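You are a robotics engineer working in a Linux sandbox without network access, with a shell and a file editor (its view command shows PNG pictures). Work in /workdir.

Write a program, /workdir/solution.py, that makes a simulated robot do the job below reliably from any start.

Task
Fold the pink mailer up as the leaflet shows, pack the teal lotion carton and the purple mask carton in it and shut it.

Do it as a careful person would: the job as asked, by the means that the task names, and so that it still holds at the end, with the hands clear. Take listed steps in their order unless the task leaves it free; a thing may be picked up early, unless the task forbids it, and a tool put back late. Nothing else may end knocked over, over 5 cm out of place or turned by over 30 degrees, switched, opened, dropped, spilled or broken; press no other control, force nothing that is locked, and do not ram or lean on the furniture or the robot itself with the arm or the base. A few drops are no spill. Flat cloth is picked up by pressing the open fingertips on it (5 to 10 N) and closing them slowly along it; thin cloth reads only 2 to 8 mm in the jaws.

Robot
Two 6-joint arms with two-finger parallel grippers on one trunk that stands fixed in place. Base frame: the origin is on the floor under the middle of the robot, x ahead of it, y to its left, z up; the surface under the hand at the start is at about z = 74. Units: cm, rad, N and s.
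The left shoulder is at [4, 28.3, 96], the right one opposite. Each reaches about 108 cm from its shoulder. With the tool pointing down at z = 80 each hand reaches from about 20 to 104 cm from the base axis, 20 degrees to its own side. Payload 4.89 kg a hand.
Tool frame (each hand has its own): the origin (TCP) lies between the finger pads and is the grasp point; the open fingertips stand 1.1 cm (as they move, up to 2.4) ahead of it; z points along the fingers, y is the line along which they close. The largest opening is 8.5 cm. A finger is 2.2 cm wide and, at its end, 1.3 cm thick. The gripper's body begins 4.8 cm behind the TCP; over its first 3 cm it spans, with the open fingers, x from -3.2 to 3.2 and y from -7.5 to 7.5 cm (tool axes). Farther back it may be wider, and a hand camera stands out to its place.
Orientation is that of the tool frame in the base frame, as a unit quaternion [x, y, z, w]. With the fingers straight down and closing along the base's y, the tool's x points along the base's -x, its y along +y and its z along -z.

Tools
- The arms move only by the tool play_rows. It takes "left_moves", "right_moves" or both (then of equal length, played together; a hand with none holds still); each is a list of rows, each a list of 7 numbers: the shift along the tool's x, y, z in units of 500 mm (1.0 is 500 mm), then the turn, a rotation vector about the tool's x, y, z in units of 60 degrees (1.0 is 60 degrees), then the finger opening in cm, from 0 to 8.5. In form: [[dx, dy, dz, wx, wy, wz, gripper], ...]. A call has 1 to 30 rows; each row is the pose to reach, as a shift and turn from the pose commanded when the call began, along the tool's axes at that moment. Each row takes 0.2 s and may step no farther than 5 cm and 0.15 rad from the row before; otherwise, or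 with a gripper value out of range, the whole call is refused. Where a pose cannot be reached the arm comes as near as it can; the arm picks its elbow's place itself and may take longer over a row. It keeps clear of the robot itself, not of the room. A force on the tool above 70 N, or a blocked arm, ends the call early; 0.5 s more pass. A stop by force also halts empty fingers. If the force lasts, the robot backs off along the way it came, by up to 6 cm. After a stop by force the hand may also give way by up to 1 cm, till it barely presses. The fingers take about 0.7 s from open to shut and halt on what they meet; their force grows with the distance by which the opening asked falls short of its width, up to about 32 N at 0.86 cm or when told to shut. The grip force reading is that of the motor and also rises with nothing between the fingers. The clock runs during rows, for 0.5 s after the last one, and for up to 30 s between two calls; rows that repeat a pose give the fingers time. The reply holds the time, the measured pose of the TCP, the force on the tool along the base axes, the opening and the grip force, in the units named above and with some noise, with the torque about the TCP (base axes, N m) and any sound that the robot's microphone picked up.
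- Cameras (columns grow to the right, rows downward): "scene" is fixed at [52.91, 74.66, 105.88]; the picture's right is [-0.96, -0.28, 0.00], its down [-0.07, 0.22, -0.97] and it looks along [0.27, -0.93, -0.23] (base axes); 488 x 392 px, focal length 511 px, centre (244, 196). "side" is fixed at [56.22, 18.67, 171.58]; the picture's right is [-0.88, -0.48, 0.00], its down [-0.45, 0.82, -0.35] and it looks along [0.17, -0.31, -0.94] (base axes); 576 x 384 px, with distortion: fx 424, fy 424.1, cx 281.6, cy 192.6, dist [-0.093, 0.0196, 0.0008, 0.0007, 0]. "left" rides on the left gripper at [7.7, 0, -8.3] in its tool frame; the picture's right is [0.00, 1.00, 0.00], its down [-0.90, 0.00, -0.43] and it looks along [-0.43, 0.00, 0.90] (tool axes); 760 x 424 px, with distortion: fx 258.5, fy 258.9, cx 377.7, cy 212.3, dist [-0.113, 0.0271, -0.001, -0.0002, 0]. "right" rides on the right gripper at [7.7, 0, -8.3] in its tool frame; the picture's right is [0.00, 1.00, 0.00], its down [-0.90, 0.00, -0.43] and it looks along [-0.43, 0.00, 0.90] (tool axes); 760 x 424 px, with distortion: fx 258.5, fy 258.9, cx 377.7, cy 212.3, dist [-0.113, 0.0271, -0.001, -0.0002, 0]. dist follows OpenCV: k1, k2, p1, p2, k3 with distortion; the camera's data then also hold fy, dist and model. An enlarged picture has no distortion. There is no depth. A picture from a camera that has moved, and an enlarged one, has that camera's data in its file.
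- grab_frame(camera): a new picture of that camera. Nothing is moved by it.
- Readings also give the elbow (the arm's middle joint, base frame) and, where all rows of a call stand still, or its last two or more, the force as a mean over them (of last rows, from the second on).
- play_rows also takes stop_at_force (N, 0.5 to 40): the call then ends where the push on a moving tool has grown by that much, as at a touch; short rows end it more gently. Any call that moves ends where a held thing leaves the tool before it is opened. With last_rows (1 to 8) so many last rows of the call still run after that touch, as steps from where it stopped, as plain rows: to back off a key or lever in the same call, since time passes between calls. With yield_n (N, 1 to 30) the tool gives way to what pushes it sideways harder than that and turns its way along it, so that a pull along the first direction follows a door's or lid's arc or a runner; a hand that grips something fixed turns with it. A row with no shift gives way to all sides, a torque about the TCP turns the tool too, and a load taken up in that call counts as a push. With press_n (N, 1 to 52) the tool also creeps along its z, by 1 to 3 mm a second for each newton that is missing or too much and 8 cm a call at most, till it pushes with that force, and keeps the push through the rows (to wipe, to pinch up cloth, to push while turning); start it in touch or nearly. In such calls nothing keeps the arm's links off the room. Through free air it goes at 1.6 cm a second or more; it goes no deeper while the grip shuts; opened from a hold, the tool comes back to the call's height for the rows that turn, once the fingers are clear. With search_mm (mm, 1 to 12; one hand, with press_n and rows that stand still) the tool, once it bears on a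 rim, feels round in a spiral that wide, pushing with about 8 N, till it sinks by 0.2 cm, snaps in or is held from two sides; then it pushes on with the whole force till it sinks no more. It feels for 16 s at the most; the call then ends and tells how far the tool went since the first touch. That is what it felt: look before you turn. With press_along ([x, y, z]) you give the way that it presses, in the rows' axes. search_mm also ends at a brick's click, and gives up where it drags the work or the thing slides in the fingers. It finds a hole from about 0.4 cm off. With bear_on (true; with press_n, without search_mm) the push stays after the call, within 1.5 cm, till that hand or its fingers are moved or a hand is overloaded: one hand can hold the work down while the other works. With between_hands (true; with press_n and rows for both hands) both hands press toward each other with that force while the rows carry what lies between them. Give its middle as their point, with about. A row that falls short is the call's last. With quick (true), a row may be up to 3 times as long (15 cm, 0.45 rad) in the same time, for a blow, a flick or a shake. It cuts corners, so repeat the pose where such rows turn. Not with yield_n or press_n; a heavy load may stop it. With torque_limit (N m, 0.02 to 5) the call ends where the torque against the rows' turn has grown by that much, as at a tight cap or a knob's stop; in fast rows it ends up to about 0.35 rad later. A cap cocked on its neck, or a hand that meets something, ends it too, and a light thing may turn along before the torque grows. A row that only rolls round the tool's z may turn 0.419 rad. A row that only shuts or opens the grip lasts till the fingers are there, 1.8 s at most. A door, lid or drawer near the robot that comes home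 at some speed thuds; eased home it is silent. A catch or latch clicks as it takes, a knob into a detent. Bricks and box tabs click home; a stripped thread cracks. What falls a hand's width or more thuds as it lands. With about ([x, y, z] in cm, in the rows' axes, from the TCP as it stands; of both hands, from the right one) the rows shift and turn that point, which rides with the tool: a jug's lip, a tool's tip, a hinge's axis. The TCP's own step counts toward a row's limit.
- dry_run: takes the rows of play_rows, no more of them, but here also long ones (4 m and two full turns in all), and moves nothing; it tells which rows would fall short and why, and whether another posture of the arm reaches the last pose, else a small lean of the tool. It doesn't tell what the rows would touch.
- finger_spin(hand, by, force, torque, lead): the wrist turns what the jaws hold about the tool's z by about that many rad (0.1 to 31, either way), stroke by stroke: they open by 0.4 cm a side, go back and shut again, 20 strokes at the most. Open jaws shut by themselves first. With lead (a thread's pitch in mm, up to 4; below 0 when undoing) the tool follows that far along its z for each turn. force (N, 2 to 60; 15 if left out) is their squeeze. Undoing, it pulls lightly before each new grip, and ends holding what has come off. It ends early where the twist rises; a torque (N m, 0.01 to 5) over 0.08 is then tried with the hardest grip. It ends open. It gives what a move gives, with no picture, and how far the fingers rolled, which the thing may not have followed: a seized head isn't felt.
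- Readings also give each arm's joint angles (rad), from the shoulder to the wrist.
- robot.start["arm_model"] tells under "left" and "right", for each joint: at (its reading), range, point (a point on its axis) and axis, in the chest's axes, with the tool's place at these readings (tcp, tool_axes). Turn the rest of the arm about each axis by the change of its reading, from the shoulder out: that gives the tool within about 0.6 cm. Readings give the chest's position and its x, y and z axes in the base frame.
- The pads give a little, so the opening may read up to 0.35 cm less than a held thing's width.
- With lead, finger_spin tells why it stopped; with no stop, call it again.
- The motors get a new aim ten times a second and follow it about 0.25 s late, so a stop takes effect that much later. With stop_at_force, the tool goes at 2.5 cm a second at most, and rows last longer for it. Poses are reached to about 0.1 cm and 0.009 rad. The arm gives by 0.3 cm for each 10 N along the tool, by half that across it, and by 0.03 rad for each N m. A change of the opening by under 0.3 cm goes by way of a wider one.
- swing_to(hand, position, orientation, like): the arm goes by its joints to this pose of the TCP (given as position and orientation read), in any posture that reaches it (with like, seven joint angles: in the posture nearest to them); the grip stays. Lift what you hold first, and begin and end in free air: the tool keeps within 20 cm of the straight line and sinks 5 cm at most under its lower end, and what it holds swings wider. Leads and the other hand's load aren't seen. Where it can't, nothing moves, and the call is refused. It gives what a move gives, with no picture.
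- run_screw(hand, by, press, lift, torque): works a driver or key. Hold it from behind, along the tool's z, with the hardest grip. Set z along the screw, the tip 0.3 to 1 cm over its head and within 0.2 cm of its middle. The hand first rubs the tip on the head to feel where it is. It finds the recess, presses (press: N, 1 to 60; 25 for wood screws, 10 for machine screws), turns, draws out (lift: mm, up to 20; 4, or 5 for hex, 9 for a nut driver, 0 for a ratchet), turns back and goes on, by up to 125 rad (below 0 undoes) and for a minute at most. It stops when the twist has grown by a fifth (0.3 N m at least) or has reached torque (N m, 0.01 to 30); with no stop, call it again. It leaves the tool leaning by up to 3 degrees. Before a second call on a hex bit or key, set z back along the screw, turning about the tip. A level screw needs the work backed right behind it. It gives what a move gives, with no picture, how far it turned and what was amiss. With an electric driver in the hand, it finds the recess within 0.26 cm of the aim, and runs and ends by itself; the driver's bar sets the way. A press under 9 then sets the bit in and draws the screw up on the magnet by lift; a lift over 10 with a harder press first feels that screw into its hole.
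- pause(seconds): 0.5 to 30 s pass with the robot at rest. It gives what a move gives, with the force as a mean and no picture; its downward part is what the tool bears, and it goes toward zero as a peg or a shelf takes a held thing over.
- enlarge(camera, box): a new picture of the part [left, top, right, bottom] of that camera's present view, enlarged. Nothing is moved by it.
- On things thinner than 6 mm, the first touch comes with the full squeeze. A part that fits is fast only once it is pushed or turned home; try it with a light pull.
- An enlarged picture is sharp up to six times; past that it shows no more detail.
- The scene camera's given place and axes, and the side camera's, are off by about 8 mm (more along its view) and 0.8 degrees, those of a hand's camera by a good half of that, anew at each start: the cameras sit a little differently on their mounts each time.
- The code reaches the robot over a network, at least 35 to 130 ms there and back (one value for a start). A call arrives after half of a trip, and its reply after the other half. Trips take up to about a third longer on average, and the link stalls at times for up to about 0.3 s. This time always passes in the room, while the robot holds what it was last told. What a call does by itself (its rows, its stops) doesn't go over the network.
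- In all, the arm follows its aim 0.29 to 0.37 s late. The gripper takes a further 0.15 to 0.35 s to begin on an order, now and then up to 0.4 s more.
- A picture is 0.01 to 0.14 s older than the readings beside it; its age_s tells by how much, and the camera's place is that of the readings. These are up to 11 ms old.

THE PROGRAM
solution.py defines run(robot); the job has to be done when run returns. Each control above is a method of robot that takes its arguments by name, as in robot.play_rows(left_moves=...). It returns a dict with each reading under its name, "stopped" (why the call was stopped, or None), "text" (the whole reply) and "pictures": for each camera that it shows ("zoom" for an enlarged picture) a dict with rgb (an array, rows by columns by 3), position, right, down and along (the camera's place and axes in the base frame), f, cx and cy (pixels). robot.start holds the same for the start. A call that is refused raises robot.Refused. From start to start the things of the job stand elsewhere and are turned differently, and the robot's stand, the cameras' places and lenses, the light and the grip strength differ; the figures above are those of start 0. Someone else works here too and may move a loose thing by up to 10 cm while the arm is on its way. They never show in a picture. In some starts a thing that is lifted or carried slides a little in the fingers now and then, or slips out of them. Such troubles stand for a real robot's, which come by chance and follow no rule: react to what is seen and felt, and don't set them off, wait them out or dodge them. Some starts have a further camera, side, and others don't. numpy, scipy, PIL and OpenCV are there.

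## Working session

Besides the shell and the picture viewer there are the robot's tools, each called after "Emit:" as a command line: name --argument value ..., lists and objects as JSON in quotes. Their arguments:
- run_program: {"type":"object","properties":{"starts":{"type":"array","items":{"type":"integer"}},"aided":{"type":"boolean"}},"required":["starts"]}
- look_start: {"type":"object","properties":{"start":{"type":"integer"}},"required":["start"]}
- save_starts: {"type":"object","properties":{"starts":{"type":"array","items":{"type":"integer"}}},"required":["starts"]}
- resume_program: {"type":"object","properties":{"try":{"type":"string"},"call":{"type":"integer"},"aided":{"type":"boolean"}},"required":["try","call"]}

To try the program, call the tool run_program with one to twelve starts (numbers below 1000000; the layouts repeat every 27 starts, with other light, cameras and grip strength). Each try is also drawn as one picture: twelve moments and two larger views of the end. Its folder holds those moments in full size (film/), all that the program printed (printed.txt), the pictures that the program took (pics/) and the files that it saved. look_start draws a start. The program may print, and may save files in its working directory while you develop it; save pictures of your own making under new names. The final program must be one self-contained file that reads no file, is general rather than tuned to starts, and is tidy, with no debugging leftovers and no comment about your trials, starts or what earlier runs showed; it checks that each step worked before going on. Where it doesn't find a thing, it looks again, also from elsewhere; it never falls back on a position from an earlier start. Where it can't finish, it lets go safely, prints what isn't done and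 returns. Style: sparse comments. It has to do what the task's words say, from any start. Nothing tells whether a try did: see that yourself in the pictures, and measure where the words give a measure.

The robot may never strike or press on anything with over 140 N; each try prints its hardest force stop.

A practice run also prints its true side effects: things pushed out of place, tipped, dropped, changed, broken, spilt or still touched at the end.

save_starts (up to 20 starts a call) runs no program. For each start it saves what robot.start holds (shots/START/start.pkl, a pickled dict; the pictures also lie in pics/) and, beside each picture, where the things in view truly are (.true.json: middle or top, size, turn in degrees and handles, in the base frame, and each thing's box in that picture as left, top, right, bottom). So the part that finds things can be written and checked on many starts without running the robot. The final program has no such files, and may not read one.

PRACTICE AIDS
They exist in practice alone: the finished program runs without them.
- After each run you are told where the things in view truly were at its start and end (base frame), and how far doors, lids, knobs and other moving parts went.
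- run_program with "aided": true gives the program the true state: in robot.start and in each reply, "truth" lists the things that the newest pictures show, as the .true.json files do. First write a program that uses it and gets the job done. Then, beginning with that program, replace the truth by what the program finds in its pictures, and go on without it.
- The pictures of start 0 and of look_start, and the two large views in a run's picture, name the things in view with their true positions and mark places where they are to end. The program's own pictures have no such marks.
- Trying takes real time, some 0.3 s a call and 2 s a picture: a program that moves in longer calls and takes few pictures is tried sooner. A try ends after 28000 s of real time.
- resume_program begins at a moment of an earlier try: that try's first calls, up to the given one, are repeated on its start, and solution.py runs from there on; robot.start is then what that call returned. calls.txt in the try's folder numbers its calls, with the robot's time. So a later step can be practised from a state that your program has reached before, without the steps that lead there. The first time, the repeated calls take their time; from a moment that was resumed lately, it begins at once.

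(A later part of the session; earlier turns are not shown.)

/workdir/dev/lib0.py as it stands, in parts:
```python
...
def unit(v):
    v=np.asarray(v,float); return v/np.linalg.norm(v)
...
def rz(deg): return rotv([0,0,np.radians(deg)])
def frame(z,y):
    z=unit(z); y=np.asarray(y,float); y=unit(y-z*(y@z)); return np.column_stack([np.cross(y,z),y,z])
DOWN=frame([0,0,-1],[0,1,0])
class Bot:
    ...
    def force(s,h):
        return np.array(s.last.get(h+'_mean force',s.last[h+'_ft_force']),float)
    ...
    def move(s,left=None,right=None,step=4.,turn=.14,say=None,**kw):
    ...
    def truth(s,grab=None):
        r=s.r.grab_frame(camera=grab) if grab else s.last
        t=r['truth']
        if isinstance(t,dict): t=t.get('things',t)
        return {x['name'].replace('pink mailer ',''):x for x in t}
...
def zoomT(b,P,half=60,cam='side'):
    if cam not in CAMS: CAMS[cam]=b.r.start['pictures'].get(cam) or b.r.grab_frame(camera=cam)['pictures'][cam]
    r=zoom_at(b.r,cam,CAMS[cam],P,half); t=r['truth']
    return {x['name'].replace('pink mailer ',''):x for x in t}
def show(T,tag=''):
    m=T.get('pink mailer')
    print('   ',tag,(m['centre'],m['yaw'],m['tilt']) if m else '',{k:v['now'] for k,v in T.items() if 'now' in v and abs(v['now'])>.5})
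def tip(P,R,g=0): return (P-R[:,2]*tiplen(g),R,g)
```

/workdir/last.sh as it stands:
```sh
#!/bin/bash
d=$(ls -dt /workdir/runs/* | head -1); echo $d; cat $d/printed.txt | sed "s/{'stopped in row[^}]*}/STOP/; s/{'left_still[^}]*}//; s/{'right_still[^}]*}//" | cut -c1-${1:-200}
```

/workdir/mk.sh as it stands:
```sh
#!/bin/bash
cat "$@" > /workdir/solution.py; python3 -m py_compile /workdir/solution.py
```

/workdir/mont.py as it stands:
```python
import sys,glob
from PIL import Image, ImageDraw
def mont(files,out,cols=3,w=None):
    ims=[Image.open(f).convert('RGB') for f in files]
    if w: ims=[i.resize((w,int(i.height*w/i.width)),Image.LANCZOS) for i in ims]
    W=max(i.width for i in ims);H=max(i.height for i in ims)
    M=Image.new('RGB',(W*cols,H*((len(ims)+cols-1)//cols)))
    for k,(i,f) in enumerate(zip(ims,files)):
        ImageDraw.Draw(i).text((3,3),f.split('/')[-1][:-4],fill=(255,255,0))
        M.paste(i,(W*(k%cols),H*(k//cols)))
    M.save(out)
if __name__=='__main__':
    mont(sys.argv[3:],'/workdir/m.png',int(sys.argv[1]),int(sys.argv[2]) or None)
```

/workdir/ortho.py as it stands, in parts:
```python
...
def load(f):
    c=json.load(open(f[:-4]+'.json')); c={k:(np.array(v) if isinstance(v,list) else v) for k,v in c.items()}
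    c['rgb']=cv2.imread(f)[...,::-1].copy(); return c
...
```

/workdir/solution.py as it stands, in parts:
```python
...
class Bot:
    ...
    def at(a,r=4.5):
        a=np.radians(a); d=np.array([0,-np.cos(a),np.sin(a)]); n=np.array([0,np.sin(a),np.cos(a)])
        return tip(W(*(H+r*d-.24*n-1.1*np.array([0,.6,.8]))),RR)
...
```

```bash
cd /workdir
cat > tb.py <<'E'
import json,glob,pickle
import numpy as np
for s in range(27):
    T={}
    for f in glob.glob(f'shots/{s}/pics/*.true.json'):
        for t in json.load(open(f))['things']: T.setdefault(t['name'],[]).append(t)
    e=None
    if 'teal colour bowl' in T: c=T['teal colour bowl'][0]['centre']; e=(c[0]-12.3,c[1]+53)
    elif 'clamp bar' in T: c=min((t['centre'] for t in T['clamp bar']),key=lambda c:c[1]); e=(c[0]-20,c[1]-44.8)
    m=T['pink mailer'][0]
    print(s,np.round(e,1) if e else None,np.round(np.array(m['centre'][:2])-e,1) if e else '',end=' | ')
E
python3 tb.py
cat > dev/kin.py <<'E'
class Arm:
    def __init__(s,model,chest=(0,0,96)):
        k=[0,1,3,4,5,6]
        s.at=np.array(model['at'])[k]; s.lim=np.array(model['range'])[k]
        s.pt=np.array(model['point'])[k]+chest; s.ax=np.array([unit(a) for a in np.array(model['axis'])[k]])
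        s.tcp=np.array(model['tcp'])+chest; u,_,v=np.linalg.svd(np.array(model['tool_axes']).T); s.R=u@v
    def fk(s,q):
        R=np.eye(3); t=np.zeros(3); P=[]; A=[]
        for i in range(6):
            P.append(R@s.pt[i]+t); A.append(R@s.ax[i])
            Ri=cv2.Rodrigues(s.ax[i]*(q[i]-s.at[i]))[0]
            t=R@(s.pt[i]-Ri@s.pt[i])+t; R=R@Ri
        return R@s.tcp+t,R@s.R,np.array(P),np.array(A)
    def ik(s,p,R,q,n=60):
        q=np.array(q,float)
        for _ in range(n):
            p0,R0,P,A=s.fk(q)
            e=np.r_[p-p0,30*cv2.Rodrigues(R@R0.T)[0].ravel()]
            if np.linalg.norm(e)<.02: break
            J=np.vstack([np.cross(A,p0-P).T,30*A.T])
            d=np.linalg.solve(J.T@J+1.*np.eye(6),J.T@e)
            q=np.clip(q+d*min(1,.3/np.abs(d).max()),s.lim[:,0],s.lim[:,1])
        return q,np.linalg.norm(e)
E
cat > reach.py <<'E'
exec(open('dev/lib0.py').read()); exec(open('dev/kin.py').read())
st=pickle.load(open('shots/0/start.pkl','rb'))
A=Arm(st['arm_model']['right'])
print('tip x reach for right hand, z=77')
for name,z in (('down',[0,0,-1]),('fwd45',[1,0,-1]),('fwd90',[1,0,0]),('back35',[-.57,0,-.82]),('back45',[-1,0,-1]),('left45',[0,1,-1]),('left60',[0,.87,-.5]),('right35',[0,-.57,-.82])):
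    o=[]
    for y in (-25,-10,0,10,20):
        R=frame(z,[0,1,0]) if z[1]==0 else frame(z,[1,0,0]); q=A.at; ok=[]
        for x in range(45,120,1):
            q,e=A.ik(tip(np.array([x,y,77.]),R)[0],R,q,30)
            if e<.1 and q[2]>.25: ok.append(x)
        o.append((y,ok[0],ok[-1]) if ok else (y,None))
    print(name,o)
E
python3 reach.py
```

```text
0 [58.  0.] [19.7 -6.1] | 1 [58.  0.] [20.8  0.6] | 2 [63.  0.] [25.3 -7.7] | 3 [63. 10.] [23.9  5.5] | 4 [53.  0.] [20.4 -2.7] | 5 None  | 6 [53. -5.] [16.4 -1.4] | 7 [58. 10.] [11.  -4.6] | 8 [53.  5.] [17.5 -5.9] | 9 None  | 10 [58.  0.] [21.3 -3.8] | 11 [53.  0.] [18.7  9.3] | 12 [68. -5.] [19.4  1.4] | 13 [53. 10.] [24.7 -9.9] | 14 [63. 15.] [18.1  1.7] | 15 [53. 10.] [17.1 -6.8] | 16 [58.  0.] [19.1 -5.7] | 17 [58. 15.] [21.  -0.6] | 18 [53.  5.] [ 26.7 -19.8] | 19 [58. 10.] [22.1 -9.7] | 20 [58. 10.] [ 14.9 -16.3] | 21 [58.  0.] [ 21.8 -11.3] | 22 [53.  0.] [22.5  1.2] | 23 [53. 10.] [27.5 10.6] | 24 [53. 10.] [16.   1.8] | 25 [53. -5.] [ 20.7 -15.5] | 26 [58. -5.] [19.6 -1. ] | tip x reach for right hand, z=77
down [(-25, 45, 96), (-10, 45, 91), (0, 45, 87), (10, 45, 81), (20, 45, 73)]
fwd45 [(-25, 45, 112), (-10, 45, 107), (0, 45, 103), (10, 45, 97), (20, 45, 89)]
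fwd90 [(-25, 71, 107), (-10, 59, 102), (0, 45, 97), (10, 45, 89), (20, 45, 78)]
back35 [(-25, 45, 79), (-10, 45, 74), (0, 45, 70), (10, 45, 64), (20, 45, 56)]
back45 [(-25, 45, 74), (-10, 45, 70), (0, 45, 65), (10, 45, 59), (20, 45, 51)]
left45 [(-25, 45, 97), (-10, 45, 97), (0, 45, 95), (10, 45, 91), (20, 45, 86)]
left60 [(-25, 45, 97), (-10, 45, 97), (0, 45, 95), (10, 45, 92), (20, 45, 87)]
right35 [(-25, 45, 92), (-10, 45, 84), (0, 45, 77), (10, 45, 67), (20, 45, 53)]
```

```bash
cd /workdir; cat > dev/e6.py <<'E'
def run(robot):
    b=Bot(robot); m=b.truth()['pink mailer']; c=np.array(m['centre']); M=rz(m['yaw']); c[2]=74
    W=lambda *v: c+M@np.array(v,float)
    zoomT(b,W(0,-6,0),50)
    RL=frame(M@[.7,0,-.7],M@[0,-1,0])
    RR=rz(m['yaw']+90)@DOWN
    b.move(left=[tip(W(-4,2.5,6),RL,4),tip(W(-4,2.5,2),RL,4)],right=[tip(W(3,-13,12),RR)])
    b.move(left=[tip(W(-4,2.5,0),RL,4)],stop_at_force=3,step=.3,say='touch')
    b.move(left=[b.cmd['left']]*6,press_n=35,bear_on=True,press_along=list(RL.T@[0,0,-1]),say='bear')
    b.move(right=[tip(W(2,-12.8,1),RR)]+[(None,None)]*2)
    b.move(right=[tip(W(2,-12.8,.05),RR)]+[(None,None)]*3,say='down')
    b.move(right=[tip(W(2,-11.5,.05),RR)],step=.1,stop_at_force=3,say='edge')
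    al=list(RR.T@M[:,1])
    b.move(right=[(None,None)]*6,press_n=11,press_along=al,say='edge')
    for k in range(4):
        p=b.cmd['right'][0]
        b.move(right=[(p+[0,0,1],RR)],step=.1,press_n=11 if k<2 else 8,press_along=al,say='lift'); show(b.truth())
    H=np.array([2,-5.15,.12])
    def at(a,r=4.3):
        a=np.radians(a); d=np.array([0,-np.cos(a),np.sin(a)]); n=np.array([0,np.sin(a),np.cos(a)])
        return tip(W(*(H+r*d-.12*n-1.1*np.array([0,1,0]))),RR)
    prev=45
    for a in (90,105,120,135,150,165):
        w=[at(x) for x in np.linspace(max(prev,90),a,6)]
        b.move(right=w,step=.5); b.move(right=[(None,None)]*8,say=f'h{a}')
        show(b.truth(),'held')
        b.move(right=w[::-1]+[(at(90)[0]+M@[0,-4.5,-1],RR)],step=1)
        show(b.truth(),'free')
E
./mk.sh dev/lib0.py dev/e6.py
```

```text
(no output)
```

Emit:
run_program --starts '[7]' --aided true

```text
start 7: the program ran to its end; ended at 86 s after 30 calls; force stops 0; side effects: care box is still touched; care box back is still touched; picture: runs/010_start7/film.png
truly, at the start (base frame, cm): pink mailer middle [69.0, 5.4, 74.1], turned -92.0 degrees; teal lotion carton middle [85.5, 27.0, 74.9], turned -47.0 degrees; pink mailer inside top [69.4, 5.4, 74.3], turned -92.0 degrees; purple mask carton middle [81.1, -21.5, 74.9], turned -8.0 degrees; pink mailer right inner wall middle [68.3, -13.2, 74.1], turned to -0.0 degrees (shut 90.0, open 0.0); pink mailer right wall top middle [68.4, -9.9, 74.1], turned to -0.0 degrees (shut 90.0, open 0.0); pink mailer right outer wall middle [68.5, -6.5, 74.1], turned to -0.0 degrees (shut 90.0, open 0.0); pink mailer right front ear middle [60.5, -5.0, 74.1], turned to -0.0 degrees (shut 90.0, open 0.0); pink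 mailer right back ear middle [76.6, -5.7, 74.1], turned to 0.0 degrees (shut 90.0, open 0.0); pink mailer left inner wall middle [69.7, 23.9, 74.1], turned to -0.0 degrees (shut 90.0, open 0.0); teal colour bowl middle [70.3, -43.0, 76.6], turned 20.0 degrees; pink mailer left wall top middle [69.6, 20.6, 74.1], turned to -0.0 degrees (shut 90.0, open 0.0); pink mailer front wall middle [60.8, 5.7, 74.1], turned to 0.0 degrees (shut 90.0, open 0.0); pink mailer left outer wall middle [69.5, 17.3, 74.1], turned to -0.0 degrees (shut 90.0, open 0.0); pink mailer right lid wing middle [84.8, -5.2, 74.1], turned to 0.0 degrees (shut 90.0, open 0.0); pink mailer left front ear middle [61.4, 16.4, 74.1], turned to -0.0 degrees (shut 90.0, open 0.0)
truly, at the end (base frame, cm): pink mailer middle [69.4, 5.3, 74.1], turned -92.0 degrees; teal lotion carton middle [85.5, 27.0, 74.9], turned -47.0 degrees; pink mailer inside top [69.8, 5.3, 74.3], turned -92.0 degrees; purple mask carton middle [81.1, -21.5, 74.9], turned -8.0 degrees; pink mailer front wall middle [61.2, 5.6, 74.2], turned to 0.0 degrees (shut 90.0, open 0.0); pink mailer left outer wall middle [69.7, 17.2, 74.2], turned to 0.1 degrees (shut 90.0, open 0.0); pink mailer left back ear middle [77.7, 15.9, 74.2], turned to 0.1 degrees (shut 90.0, open 0.0); pink mailer back wall middle [77.6, 5.1, 74.1], turned to 0.0 degrees (shut 90.0, open 0.0); pink mailer left wall top middle [69.8, 20.6, 74.2], turned to -0.0 degrees (shut 90.0, open 0.0); pink mailer right front ear middle [61.0, -5.2, 74.2], turned to 0.0 degrees (shut 90.0, open 0.0); pink mailer left front ear middle [61.6, 16.3, 74.2], turned to 0.0 degrees (shut 90.0, open 0.0); pink mailer left inner wall middle [69.9, 23.9, 74.2], turned to -0.0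 degrees (shut 90.0, open 0.0); pink mailer left lid wing middle [85.9, 14.8, 74.1], turned to 0.0 degrees (shut 90.0, open 0.0); pink mailer lid middle [85.6, 4.9, 74.2], turned to -0.0 degrees (shut 90.0, open 0.0); pink mailer right outer wall middle [69.1, -6.5, 74.2], turned to 0.3 degrees (shut 90.0, open 0.0); pink mailer right back ear middle [77.1, -5.6, 74.2], turned to 0.0 degrees (shut 90.0, open 0.0)
truly, parts that move: pink mailer right inner wall turns from 90 (shut) to 0 (open) degrees: -0 at the start, -0 to -0 on the way, -0 at the end; pink mailer right wall top turns from 90 (shut) to 0 (open) degrees: -0 at the start, -0.1 to -0 on the way, -0.1 at the end; pink mailer right outer wall turns from 90 (shut) to 0 (open) degrees: -0 at the start, -0 to 0.4 on the way, 0.3 at the end; pink mailer right front ear turns from 90 (shut) to 0 (open) degrees: -0 at the start, -0 to -0 on the way, 0 at the end; pink mailer right back ear turns from 90 (shut) to 0 (open) degrees: 0 at the start, 0 to 0 on the way, 0 at the end; pink mailer left inner wall turns from 90 (shut) to 0 (open) degrees: -0 at the start, -0 to -0 on the way, -0 at the end; pink mailer left wall top turns from 90 (shut) to 0 (open) degrees: -0 at the start, -0 to -0 on the way, -0 at the end; pink mailer front wall turns from 90 (shut) to 0 (open) degrees: 0 at the start, 0 to 8.2 on the way, 0 at the end
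t5.5 touch STOP | l p[71.61 11.03 76.67] e[-0.08  0.14  1.09] a0.3 F[0.4 0.7 1.4] g3.98 
t7.5 bear  | l p[71.74 11.04 76.54] e[ 0.13  0.01 -0.13] a1.0 F[-5.61  1.28 27.43] g4.18 
t11.9 down  | r p[56.17  3.48 76.57] e[ 0.03 -0.37  0.13] a0.4 F[ 0.05 -0.22  0.02] g0.0 
t14.2 edge STOP | r p[56.65  3.66 76.48] e[-0.79 -0.14  0.04] a0.3 F[-0.2  0.4 -1.2] g0.0 
t16.2 edge  | r p[56.89  3.65 76.45] e[ 0.24 -0.01 -0.03] a0.7 F[-8.32 -1.64  1.24] g0.0 
t19.0 lift  | r p[57.02  3.59 77.31] e[ 0.13 -0.06 -0.14] a0.2 F[-8.9 -2.  -0.6] g0.0 
     ([69.3, 5.4, 74.1], -92.0, 0) {'front wall': 8.1}
t21.9 lift  | r p[57.56  3.67 78.45] e[0.54 0.08 0.14] a0.7 F[0.2 1.3 0.8] g0.0 
     ([69.4, 5.4, 74.1], -91.0, 0) {}
t24.7 lift  | r p[59.93  3.52 79.5 ] e[ 2.37 -0.15  0.05] a0.1 F[-0.2 -0.2  0.4] g0.0 
     ([69.4, 5.4, 74.1], -91.0, 0) {}
t27.4 lift  | r p[62.24  3.47 80.49] e[ 2.31 -0.05 -0.01] a0.2 F[ 0.7 -0.9 -0.5] g0.0 
     ([69.4, 5.4, 74.1], -91.0, 0) {}
t31.9 h90  | r p[62.61  3.66 80.77] e[ 0.05  0.04 -0.04] a0.4 F[0.09 0.07 0.11] g0.0 
    held ([69.4, 5.4, 74.1], -91.0, 0) {}
    free ([69.4, 5.4, 74.1], -92.0, 0) {}
t41.1 h105  | r p[63.63  3.64 80.65] e[-0.05  0.06 -0.04] a0.4 F[-0.01 -0.06  0.1 ] g0.0 
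    held ([69.4, 5.4, 74.1], -92.0, 0) {}
    free ([69.4, 5.4, 74.1], -92.0, 0) {}
t50.3 h120  | r p[64.72  3.64 80.26] e[-0.01  0.09 -0.03] a0.4 F[-0.09  0.17  0.16] g0.0 
    held ([69.4, 5.4, 74.1], -92.0, 0) {}
    free ([69.4, 5.4, 74.1], -92.0, 0) {}
t60.5 h135  | r p[65.62  3.44 79.69] e[-0.02 -0.08  0.05] a0.4 F[-0.04  0.02 -0.03] g0.0 
    held ([69.4, 5.4, 74.1], -92.0, 0) {}
    free ([69.4, 5.4, 74.1], -92.0, 0) {}
t71.0 h150  | r p[66.3   3.51 78.77] e[-0.05  0.02  0.01] a0.4 F[ 0.02 -0.04 -0.15] g0.0 
    held ([69.4, 5.3, 74.1], -92.0, 0) {}
    free ([69.4, 5.3, 74.1], -92.0, 0) {}
t82.2 h165  | r p[66.83  3.49 77.73] e[ 0.03  0.01 -0.01] a0.4 F[-0.04  0.23  0.01] g0.0 
    held ([69.4, 5.3, 74.1], -92.0, 0) {}
    free ([69.4, 5.3, 74.1], -92.0, 0) {}
```

```bash
cd /workdir; ./last.sh | head -14
```

```text
/workdir/runs/010_start7
t5.5 touch STOP | l p[71.61 11.03 76.67] e[-0.08  0.14  1.09] a0.3 F[0.4 0.7 1.4] g3.98 
t7.5 bear  | l p[71.74 11.04 76.54] e[ 0.13  0.01 -0.13] a1.0 F[-5.61  1.28 27.43] g4.18 
t11.9 down  | r p[56.17  3.48 76.57] e[ 0.03 -0.37  0.13] a0.4 F[ 0.05 -0.22  0.02] g0.0 
t14.2 edge STOP | r p[56.65  3.66 76.48] e[-0.79 -0.14  0.04] a0.3 F[-0.2  0.4 -1.2] g0.0 
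t16.2 edge  | r p[56.89  3.65 76.45] e[ 0.24 -0.01 -0.03] a0.7 F[-8.32 -1.64  1.24] g0.0 
t19.0 lift  | r p[57.02  3.59 77.31] e[ 0.13 -0.06 -0.14] a0.2 F[-8.9 -2.  -0.6] g0.0 
     ([69.3, 5.4, 74.1], -92.0, 0) {'front wall': 8.1}
t21.9 lift  | r p[57.56  3.67 78.45] e[0.54 0.08 0.14] a0.7 F[0.2 1.3 0.8] g0.0 
     ([69.4, 5.4, 74.1], -91.0, 0) {}
t24.7 lift  | r p[59.93  3.52 79.5 ] e[ 2.37 -0.15  0.05] a0.1 F[-0.2 -0.2  0.4] g0.0 
     ([69.4, 5.4, 74.1], -91.0, 0) {}
t27.4 lift  | r p[62.24  3.47 80.49] e[ 2.31 -0.05 -0.01] a0.2 F[ 0.7 -0.9 -0.5] g0.0 
     ([69.4, 5.4, 74.1], -91.0, 0) {}
```

```bash
cd /workdir; cat > dev/e7.py <<'E'
def run(robot):
    b=Bot(robot); m=b.truth()['pink mailer']; c=np.array(m['centre']); M=rz(m['yaw']); c[2]=74
    def upd():
        nonlocal c,M
        m=b.truth()['pink mailer']; c=np.array(m['centre']); M=rz(m['yaw']); c[2]=74
    W=lambda *v: c+M@np.array(v,float)
    zoomT(b,W(3,-4,0),60)
    R=rz(m['yaw']+90)@DOWN
    b.move(left=[(c+[0,0,8],R,8.5),(c+[0,0,2],R,8.5)],right=[([50,-25,95],DOWN,0)])
    b.move(left=[(c+[0,0,0],R,8.5)],stop_at_force=3,step=.3)
    for N,a in ((3,20),(10,-20)):
        b.move(left=[b.cmd['left']]*3,press_n=N)
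        r=b.move(left=[(None,rz(a)@b.cmd['left'][1])],turn=.04,press_n=N,say=f'rot{a}'); print(r['left_moment']); show(b.truth())
    b.move(left=[(b.cmd['left'][0]+[-2.5,0,0],None)],step=.4,press_n=8,say='drag'); show(b.truth())
    b.move(left=[(b.cmd['left'][0]+[0,0,4],None,8.5)],step=1); upd()
    RL=frame(M@[.7,0,-.7],M@[0,-1,0])
    RR=M@rz(90)@DOWN
    b.move(left=[tip(W(-4,3.5,6),RL,4),tip(W(-4,3.5,2),RL,4)],right=[tip(W(8,-3,12),RR)])
    b.move(left=[tip(W(-4,3.5,0),RL,4)],stop_at_force=3,step=.3)
    b.move(left=[b.cmd['left']]*6,press_n=35,bear_on=True,press_along=list(RL.T@[0,0,-1]),say='bear')
    b.move(right=[tip(W(8,-3,1),RR)]); b.move(right=[tip(W(8,-3,0),RR)],stop_at_force=3,step=.3)
    b.move(right=[b.cmd['right']]*3,press_n=8)
    for k in range(2): b.move(right=[(b.cmd['right'][0]+M@[0,2,0],RR)],step=.2,press_n=8,say='slide'); show(b.truth())
    b.move(right=[(b.cmd['right'][0]+[0,0,3],RR)],step=1); upd()
    b.move(right=[tip(W(2,-13.5,3),RR),tip(W(2,-13.5,-1.5),RR)]+[(None,None)]*2)
    b.move(right=[tip(W(2,-11.5,-1.5),RR)],step=.15,stop_at_force=3,say='edge')
    al=list(RR.T@M[:,1])
    b.move(right=[(None,None)]*6,press_n=11,press_along=al,say='edge')
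    b.move(right=[(b.cmd['right'][0]+[0,0,3],RR)],step=.1,press_n=10,press_along=al,say='lift'); show(b.truth())
    upd()
    H=np.array([2,-5.15,.12])
    def at(a,r=4.3):
        a=np.radians(a); d=np.array([0,-np.cos(a),np.sin(a)]); n=np.array([0,np.sin(a),np.cos(a)])
        return tip(W(*(H+r*d-.12*n-1.1*np.array([0,1,0]))),RR)
    b.move(right=[tip(W(2,-10,2),RR),at(90)],step=.4,say='90'); show(b.truth())
    for a in (90,105,120,135,150,165):
        w=[at(x) for x in np.linspace(90,a,6)]
        b.move(right=w,step=.5); b.move(right=[(None,None)]*8,say=f'h{a}')
        show(b.truth(),'held')
        b.move(right=w[::-1]+[(at(90)[0]+M@[0,-4.5,-1],RR)],step=1)
        show(b.truth(),'free')
E
./mk.sh dev/lib0.py dev/e7.py
```

```text
(no output)
```

Emit:
run_program --starts '[7]' --aided true

```text
start 7: the program ran to its end; ended at 113 s after 41 calls; force stops 0; side effects: care box is still touched; care box back is still touched; picture: runs/011_start7/film.png
truly, at the start (base frame, cm): pink mailer middle [69.0, 5.4, 74.1], turned -92.0 degrees; teal lotion carton middle [85.5, 27.0, 74.9], turned -47.0 degrees; pink mailer inside top [69.4, 5.4, 74.3], turned -92.0 degrees; purple mask carton middle [81.1, -21.5, 74.9], turned -8.0 degrees; pink mailer right inner wall middle [68.3, -13.2, 74.1], turned to -0.0 degrees (shut 90.0, open 0.0); pink mailer right wall top middle [68.4, -9.9, 74.1], turned to -0.0 degrees (shut 90.0, open 0.0); pink mailer right outer wall middle [68.5, -6.5, 74.1], turned to -0.0 degrees (shut 90.0, open 0.0); pink mailer right front ear middle [60.5, -5.0, 74.1], turned to -0.0 degrees (shut 90.0, open 0.0); pink mailer right back ear middle [76.6, -5.7, 74.1], turned to 0.0 degrees (shut 90.0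, open 0.0); pink mailer left inner wall middle [69.7, 23.9, 74.1], turned to -0.0 degrees (shut 90.0, open 0.0); teal colour bowl middle [70.3, -43.0, 76.6], turned 20.0 degrees; pink mailer left wall top middle [69.6, 20.6, 74.1], turned to -0.0 degrees (shut 90.0, open 0.0); pink mailer front wall middle [60.8, 5.7, 74.1], turned to 0.0 degrees (shut 90.0, open 0.0); pink mailer left outer wall middle [69.5, 17.3, 74.1], turned to -0.0 degrees (shut 90.0, open 0.0); pink mailer right lid wing middle [84.8, -5.2, 74.1], turned to 0.0 degrees (shut 90.0, open 0.0); pink mailer left front ear middle [61.4, 16.4, 74.1], turned to -0.0 degrees (shut 90.0, open 0.0)
truly, at the end (base frame, cm): pink mailer middle [67.7, 5.5, 74.1], turned -88.0 degrees; teal lotion carton middle [85.5, 27.0, 74.9], turned -47.0 degrees; pink mailer inside top [68.1, 5.5, 74.3], turned -88.0 degrees; purple mask carton middle [81.1, -21.5, 74.9], turned -8.0 degrees; pink mailer front wall middle [61.7, 5.3, 77.1], turned to 74.3 degrees (shut 90.0, open 0.0); pink mailer left outer wall middle [67.4, 17.4, 74.2], turned to 0.2 degrees (shut 90.0, open 0.0); pink mailer left back ear middle [75.4, 16.5, 74.2], turned to 0.1 degrees (shut 90.0, open 0.0); pink mailer back wall middle [75.9, 5.8, 74.1], turned to 0.1 degrees (shut 90.0, open 0.0); pink mailer left front ear middle [61.4, 16.1, 76.9], turned to -1.1 degrees (shut 90.0, open 0.0); pink mailer left wall top middle [67.2, 20.8, 74.2], turned to -0.0 degrees (shut 90.0, open 0.0); pink mailer right front ear middle [62.1, -5.4, 76.9], turned to 0.0 degrees (shut 90.0, open 0.0); pink mailer left inner wall middle [67.2, 24.1, 74.2], turned to -0.0 degrees (shut 90.0, open 0.0); pink mailer left lid wing middle [83.7, 15.9, 74.2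], turned to 0.0 degrees (shut 90.0, open 0.0); pink mailer lid middle [83.9, 6.0, 74.2], turned to 0.1 degrees (shut 90.0, open 0.0); pink mailer right outer wall middle [68.1, -6.4, 74.2], turned to 0.6 degrees (shut 90.0, open 0.0); pink mailer right back ear middle [76.1, -5.0, 74.2], turned to 0.1 degrees (shut 90.0, open 0.0)
truly, parts that move: pink mailer right inner wall turns from 90 (shut) to 0 (open) degrees: -0 at the start, -0 to -0 on the way, -0 at the end; pink mailer right wall top turns from 90 (shut) to 0 (open) degrees: -0 at the start, -0.1 to -0 on the way, -0.1 at the end; pink mailer right outer wall turns from 90 (shut) to 0 (open) degrees: -0 at the start, -0 to 0.8 on the way, 0.6 at the end; pink mailer right front ear turns from 90 (shut) to 0 (open) degrees: -0 at the start, -0 to -0 on the way, 0 at the end; pink mailer right back ear turns from 90 (shut) to 0 (open) degrees: 0 at the start, 0 to 0.1 on the way, 0.1 at the end; pink mailer left inner wall turns from 90 (shut) to 0 (open) degrees: -0 at the start, -0 to -0 on the way, -0 at the end; pink mailer left wall top turns from 90 (shut) to 0 (open) degrees: -0 at the start, -0 to -0 on the way, -0 at the end; pink mailer front wall turns from 90 (shut) to 0 (open) degrees: 0 at the start, 0 to 126.3 on the way, 74.3 at the end
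4.1], -92.0, 0) {}
t12.8 rot-20  | l p[69.14  5.44 75.33] e[ 0.06 -0.06 -0.04] a0.7 F[ 0.  -0.1 10.1] g8.56 
[0.0, 0.05, 0.25]
     ([69.0, 5.4, 74.1], -93.0, 0) {}
t15.0 drag  | l p[66.71  5.46 75.35] e[0.07 0.02 0.02] a0.5 F[3.5 0.3 7.7] g8.56 
     ([66.6, 5.4, 74.1], -93.0, 0) {}
t23.7 bear  | l p[70.3  10.76 76.55] e[ 0.09  0.02 -0.13] a1.0 F[-5.52 -1.01 26.78] g4.18 
t32.3 slide  | r p[65.45 -2.   76.67] e[-0.06  0.06 -0.01] a0.4 F[-4.8 -1.4  7.6] g0.0 
     ([66.6, 5.4, 74.1], -93.0, 0) {}
t35.1 slide  | r p[67.45 -2.16 76.65] e[ 0.   -0.06 -0.02] a0.3 F[-4.1  0.5  7.7] g0.0 
     ([66.6, 5.4, 74.1], -93.0, 0) {}
t41.6 edge STOP | r p[54.17  4.09 74.58] e[-0.84  0.09 -0.31] a0.4 F[-0.1  0.7  0.3] g0.0 
t43.6 edge  | r p[54.35  4.1  74.59] e[0.18 0.01 0.01] a0.4 F[-9.34 -1.41  1.99] g0.0 
t50.5 lift  | r p[55.05  4.05 77.42] e[ 0.7  -0.05 -0.17] a0.3 F[-6.1  1.1 -1.7] g0.0 
     ([66.8, 5.4, 74.1], -93.0, 0) {'front wall': 27.6}
t54.5 90  | r p[60.4   3.74 80.89] e[0.07 0.   0.08] a0.4 F[-2.8 -0.5 -2. ] g0.0 
     ([67.0, 5.5, 74.1], -92.0, 0) {'front wall': 89.3}
t58.9 h90  | r p[60.4   3.74 80.9 ] e[0.07 0.   0.09] a0.4 F[-2.93 -0.47 -1.39] g0.0 
    held ([67.0, 5.5, 74.1], -92.0, 0) {'front wall': 89.3}
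    free ([67.0, 5.5, 74.1], -92.0, 0) {'front wall': 50.3}
t68.1 h105  | r p[61.57  3.71 80.89] e[0.12 0.03 0.2 ] a0.6 F[-3.28  0.69  0.05] g0.0 
    held ([67.0, 5.5, 74.1], -92.0, 0) {'front wall': 103.8}
    free ([67.0, 5.5, 74.1], -92.0, 0) {'front wall': 58.2}
t77.4 h120  | r p[62.66  3.67 80.69] e[0.16 0.05 0.4 ] a0.6 F[-3.37  0.5   0.08] g0.0 
    held ([67.0, 5.5, 74.1], -92.0, 0) {'front wall': 117.2}
    free ([67.0, 5.5, 74.1], -92.0, 0) {'front wall': 66.2}
t87.6 h135  | r p[63.14  3.57 80.35] e[-0.27 -0.01  0.71] a0.3 F[-17.55  -4.08  10.87] g0.0 
    held ([67.1, 5.5, 74.1], -92.0, 0) {'front wall': 122.7}
    free ([67.1, 5.5, 74.1], -92.0, 0) {'front wall': 70.9}
t97.8 h150  | r p[63.75  3.66 80.3 ] e[-0.36  0.12  1.54] a0.2 F[-27.21  -5.98  29.06] g0.0 
    held ([67.5, 5.5, 74.1], -90.0, 0) {'front wall': 124.9, 'right outer wall': 0.8}
    free ([67.5, 5.5, 74.1], -90.0, 0) {'front wall': 73.1, 'right outer wall': 0.8}
t109.1 h165  | r p[63.97  3.58 80.  ] e[-0.6   0.07  2.26] a0.3 F[-38.46  -9.97  48.46] g0.0 
    held ([67.7, 5.5, 74.1], -88.0, 0) {'front wall': 126.3, 'left front ear': -1.1, 'right outer wall': 0.7}
    free ([67.7, 5.5, 74.1], -88.0, 0) {'front wall': 74.3, 'left front ear': -1.1, 'right outer wall': 0.6}
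```

```bash
cd /workdir; ./last.sh | head -20
```

```text
/workdir/runs/011_start7
t8.8 rot20  | l p[69.08  5.51 75.39] e[0.1  0.04 0.04] a0.2 F[0.6 1.1 4.5] g8.51 
[0.0, 0.05, -0.1]
     ([69.0, 5.4, 74.1], -92.0, 0) {}
t12.8 rot-20  | l p[69.14  5.44 75.33] e[ 0.06 -0.06 -0.04] a0.7 F[ 0.  -0.1 10.1] g8.56 
[0.0, 0.05, 0.25]
     ([69.0, 5.4, 74.1], -93.0, 0) {}
t15.0 drag  | l p[66.71  5.46 75.35] e[0.07 0.02 0.02] a0.5 F[3.5 0.3 7.7] g8.56 
     ([66.6, 5.4, 74.1], -93.0, 0) {}
t23.7 bear  | l p[70.3  10.76 76.55] e[ 0.09  0.02 -0.13] a1.0 F[-5.52 -1.01 26.78] g4.18 
t32.3 slide  | r p[65.45 -2.   76.67] e[-0.06  0.06 -0.01] a0.4 F[-4.8 -1.4  7.6] g0.0 
     ([66.6, 5.4, 74.1], -93.0, 0) {}
t35.1 slide  | r p[67.45 -2.16 76.65] e[ 0.   -0.06 -0.02] a0.3 F[-4.1  0.5  7.7] g0.0 
     ([66.6, 5.4, 74.1], -93.0, 0) {}
t41.6 edge STOP | r p[54.17  4.09 74.58] e[-0.84  0.09 -0.31] a0.4 F[-0.1  0.7  0.3] g0.0 
t43.6 edge  | r p[54.35  4.1  74.59] e[0.18 0.01 0.01] a0.4 F[-9.34 -1.41  1.99] g0.0 
t50.5 lift  | r p[55.05  4.05 77.42] e[ 0.7  -0.05 -0.17] a0.3 F[-6.1  1.1 -1.7] g0.0 
     ([66.8, 5.4, 74.1], -93.0, 0) {'front wall': 27.6}
t54.5 90  | r p[60.4   3.74 80.89] e[0.07 0.   0.08] a0.4 F[-2.8 -0.5 -2. ] g0.0 
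     ([67.0, 5.5, 74.1], -92.0, 0) {'front wall': 89.3}
```

```bash
cd /workdir; sed -n 20,26p runs/011_start7/calls.txt; cat > dev/e8.py <<'E'
def run(robot):
    b=Bot(robot); m=b.truth()['pink mailer']; c=np.array(m['centre']); M=rz(m['yaw']); c[2]=74
    W=lambda *v: c+M@np.array(v,float)
    RR=b.cmd['right'][1]
    ang=lambda: b.truth()['front wall']['now']
    H=np.array([2,-5.15,.12])
    def at(a,r=4.3):
        a=np.radians(a); d=np.array([0,-np.cos(a),np.sin(a)]); n=np.array([0,np.sin(a),np.cos(a)])
        return tip(W(*(H+r*d-.12*n-1.1*np.array([0,1,0]))),RR)
    away=(at(90)[0]+M@[0,-4.8,-1],RR)
    b.move(right=[away],step=1); print('free',ang())
    RL=b.cmd['left'][1]
    b.move(left=[(b.cmd['left'][0]+[0,0,2],RL,4)],step=.5)
    RL=frame(M@[.6,0,-.8],M@[0,-1,0])
    b.move(left=[tip(W(-5,9,2),RL,4)])
    b.move(left=[tip(W(-5,9,0),RL,4)],stop_at_force=3,step=.3)
    b.move(left=[b.cmd['left']]*6,press_n=25,bear_on=True,press_along=list(RL.T@[0,0,-1]))
    for a,hold in ((90,.5),(90,.5),(90,30),(125,.5),(140,.5),(150,.5)):
        w=[at(x) for x in np.linspace(90,a,6)]
        b.move(right=w,step=.5); b.last=robot.pause(seconds=hold); h=ang(); F=b.force('right')
        b.move(right=w[::-1]+[away],step=1)
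        print(a,hold,'held',h,F,'free',ang())
    b.move(right=[tip(W(2,-10,8),RR),tip(W(2,-1.5,8),RR),tip(W(2,-1.5,4.5),RR)],step=2)
    for y in (-4.5,-5.3,-6.1,-7):
        b.move(right=[tip(W(2,y,4.5),RR)],step=.5); b.last=robot.pause(seconds=2); h=ang(); F=b.force('right')
        b.move(right=[tip(W(2,-2,4.5),RR)],step=.5)
        print('reverse held',h,F,'free',ang())
    b.move(right=[tip(W(2,-2,8),RR),tip(W(2,-10,8),RR),away],step=2)
    for a,hold in ((110,.5),(125,.5),(160,.5),(175,.5)):
        w=[at(x) for x in np.linspace(90,a,6)]
        b.move(right=w,step=.5); b.last=robot.pause(seconds=hold); h=ang(); F=b.force('right')
        b.move(right=w[::-1]+[away],step=1)
        print(a,hold,'held',h,F,'free',ang())
E
./mk.sh dev/lib0.py dev/e8.py
```

```text
20 41.6 s play_rows
21 43.6 s play_rows
22 50.5 s play_rows
23 54.5 s play_rows
24 56.5 s play_rows
25 58.9 s play_rows
26 61.9 s play_rows
```

Emit:
resume_program --try "runs/011_start7" --call 23 --aided true

```text
start 7: the program ran to its end; ended at 217 s after 49 calls; force stops 0; side effects: care box is still touched; care box back is still touched; picture: runs/012_start7/film.png
truly, at the start (base frame, cm): pink mailer middle [69.0, 5.4, 74.1], turned -92.0 degrees; teal lotion carton middle [85.5, 27.0, 74.9], turned -47.0 degrees; pink mailer inside top [69.4, 5.4, 74.3], turned -92.0 degrees; purple mask carton middle [81.1, -21.5, 74.9], turned -8.0 degrees; pink mailer right inner wall middle [68.3, -13.2, 74.1], turned to -0.0 degrees (shut 90.0, open 0.0); pink mailer right wall top middle [68.4, -9.9, 74.1], turned to -0.0 degrees (shut 90.0, open 0.0); pink mailer right outer wall middle [68.5, -6.5, 74.1], turned to -0.0 degrees (shut 90.0, open 0.0); pink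 mailer right front ear middle [60.5, -5.0, 74.1], turned to -0.0 degrees (shut 90.0, open 0.0); pink mailer right back ear middle [76.6, -5.7, 74.1], turned to 0.0 degrees (shut 90.0, open 0.0); pink mailer left inner wall middle [69.7, 23.9, 74.1], turned to -0.0 degrees (shut 90.0, open 0.0); teal colour bowl middle [70.3, -43.0, 76.6], turned 20.0 degrees; pink mailer left wall top middle [69.6, 20.6, 74.1], turned to -0.0 degrees (shut 90.0, open 0.0); pink mailer front wall middle [60.8, 5.7, 74.1], turned to 0.0 degrees (shut 90.0, open 0.0); pink mailer left outer wall middle [69.5, 17.3, 74.1], turned to -0.0 degrees (shut 90.0, open 0.0); pink mailer right lid wing middle [84.8, -5.2, 74.1], turned to 0.0 degrees (shut 90.0, open 0.0); pink mailer left front ear middle [61.4, 16.4, 74.1], turned to -0.0 degrees (shut 90.0, open 0.0)
truly, at the end (base frame, cm): pink mailer middle [68.9, 5.9, 74.2], turned -94.0 degrees; teal lotion carton middle [85.5, 27.0, 74.9], turned -47.0 degrees; pink mailer inside top [69.3, 5.9, 74.3], turned -94.0 degrees; purple mask carton middle [81.1, -21.5, 74.9], turned -8.0 degrees; pink mailer left back ear middle [77.7, 16.1, 74.2], turned to 0.2 degrees (shut 90.0, open 0.0); pink mailer back wall middle [77.1, 5.4, 74.1], turned to 0.0 degrees (shut 90.0, open 0.0); pink mailer front wall middle [63.6, 6.3, 77.2], turned to 87.5 degrees (shut 90.0, open 0.0); pink mailer left outer wall middle [69.7, 17.8, 74.2], turned to 0.1 degrees (shut 90.0, open 0.0); pink mailer right front ear middle [61.7, -4.0, 77.0], turned to -31.8 degrees (shut 90.0, open 0.0); pink mailer left lid wing middle [85.8, 14.7, 74.2], turned to 0.1 degrees (shut 90.0, open 0.0); pink mailer lid middle [85.1, 4.8, 74.1], turned to 0.0 degrees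 (shut 90.0, open 0.0); pink mailer left wall top middle [70.0, 21.2, 74.2], turned to -0.0 degrees (shut 90.0, open 0.0); pink mailer left front ear middle [63.2, 16.8, 77.0], turned to -31.8 degrees (shut 90.0, open 0.0); pink mailer left inner wall middle [70.2, 24.5, 74.2], turned to -0.0 degrees (shut 90.0, open 0.0); pink mailer right outer wall middle [68.0, -5.9, 74.2], turned to 0.1 degrees (shut 90.0, open 0.0); pink mailer right back ear middle [76.1, -5.4, 74.2], turned to 0.3 degrees (shut 90.0, open 0.0)
truly, parts that move: pink mailer right inner wall turns from 90 (shut) to 0 (open) degrees: -0 at the start, -0 to -0 on the way, -0 at the end; pink mailer right wall top turns from 90 (shut) to 0 (open) degrees: -0 at the start, -0.1 to -0 on the way, -0.1 at the end; pink mailer right outer wall turns from 90 (shut) to 0 (open) degrees: -0 at the start, -0 to 0.6 on the way, 0.1 at the end; pink mailer right front ear turns from 90 (shut) to 0 (open) degrees: -0 at the start, -61.8 to -0 on the way, -31.8 at the end; pink mailer right back ear turns from 90 (shut) to 0 (open) degrees: 0 at the start, 0 to 0.3 on the way, 0.3 at the end; pink mailer left inner wall turns from 90 (shut) to 0 (open) degrees: -0 at the start, -0 to -0 on the way, -0 at the end; pink mailer left wall top turns from 90 (shut) to 0 (open) degrees: -0 at the start, -0 to -0 on the way, -0 at the end; pink mailer front wall turns from 90 (shut) to 0 (open) degrees: 0 at the start, -0.1 to 156.7 on the way, 87.5 at the end
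free 43.2
90 0.5 held 77.8 [-2.21  0.62  0.51] free 43.2
90 0.5 held 76.4 [-2.07 -0.39  0.27] free 43.2
90 30 held 76.5 [-1.94 -0.22  0.66] free 43.2
125 0.5 held 107.2 [-3.72  0.1   2.76] free 56.4
140 0.5 held 121.1 [-2.53  1.58  3.53] free 65.4
150 0.5 held 134.4 [-2.31 -1.06  5.62] free 73.9
reverse held 65.6 [0.1  0.   0.05] free 65.6
reverse held 57.3 [0.2  0.13 0.5 ] free 58.1
reverse held 49.1 [0.59 0.07 0.07] free 58.1
reverse held 45.0 [0.03 0.21 0.54] free 58.1
110 0.5 held 90.5 [-0.95 -0.22  0.76] free 73.9
125 0.5 held 107.2 [-1.54  0.12  1.66] free 73.9
160 0.5 held 141.7 [-5.8  -1.79 11.  ] free 80.0
175 0.5 held 156.2 [-7.67 -4.42 22.43] free 87.5
```

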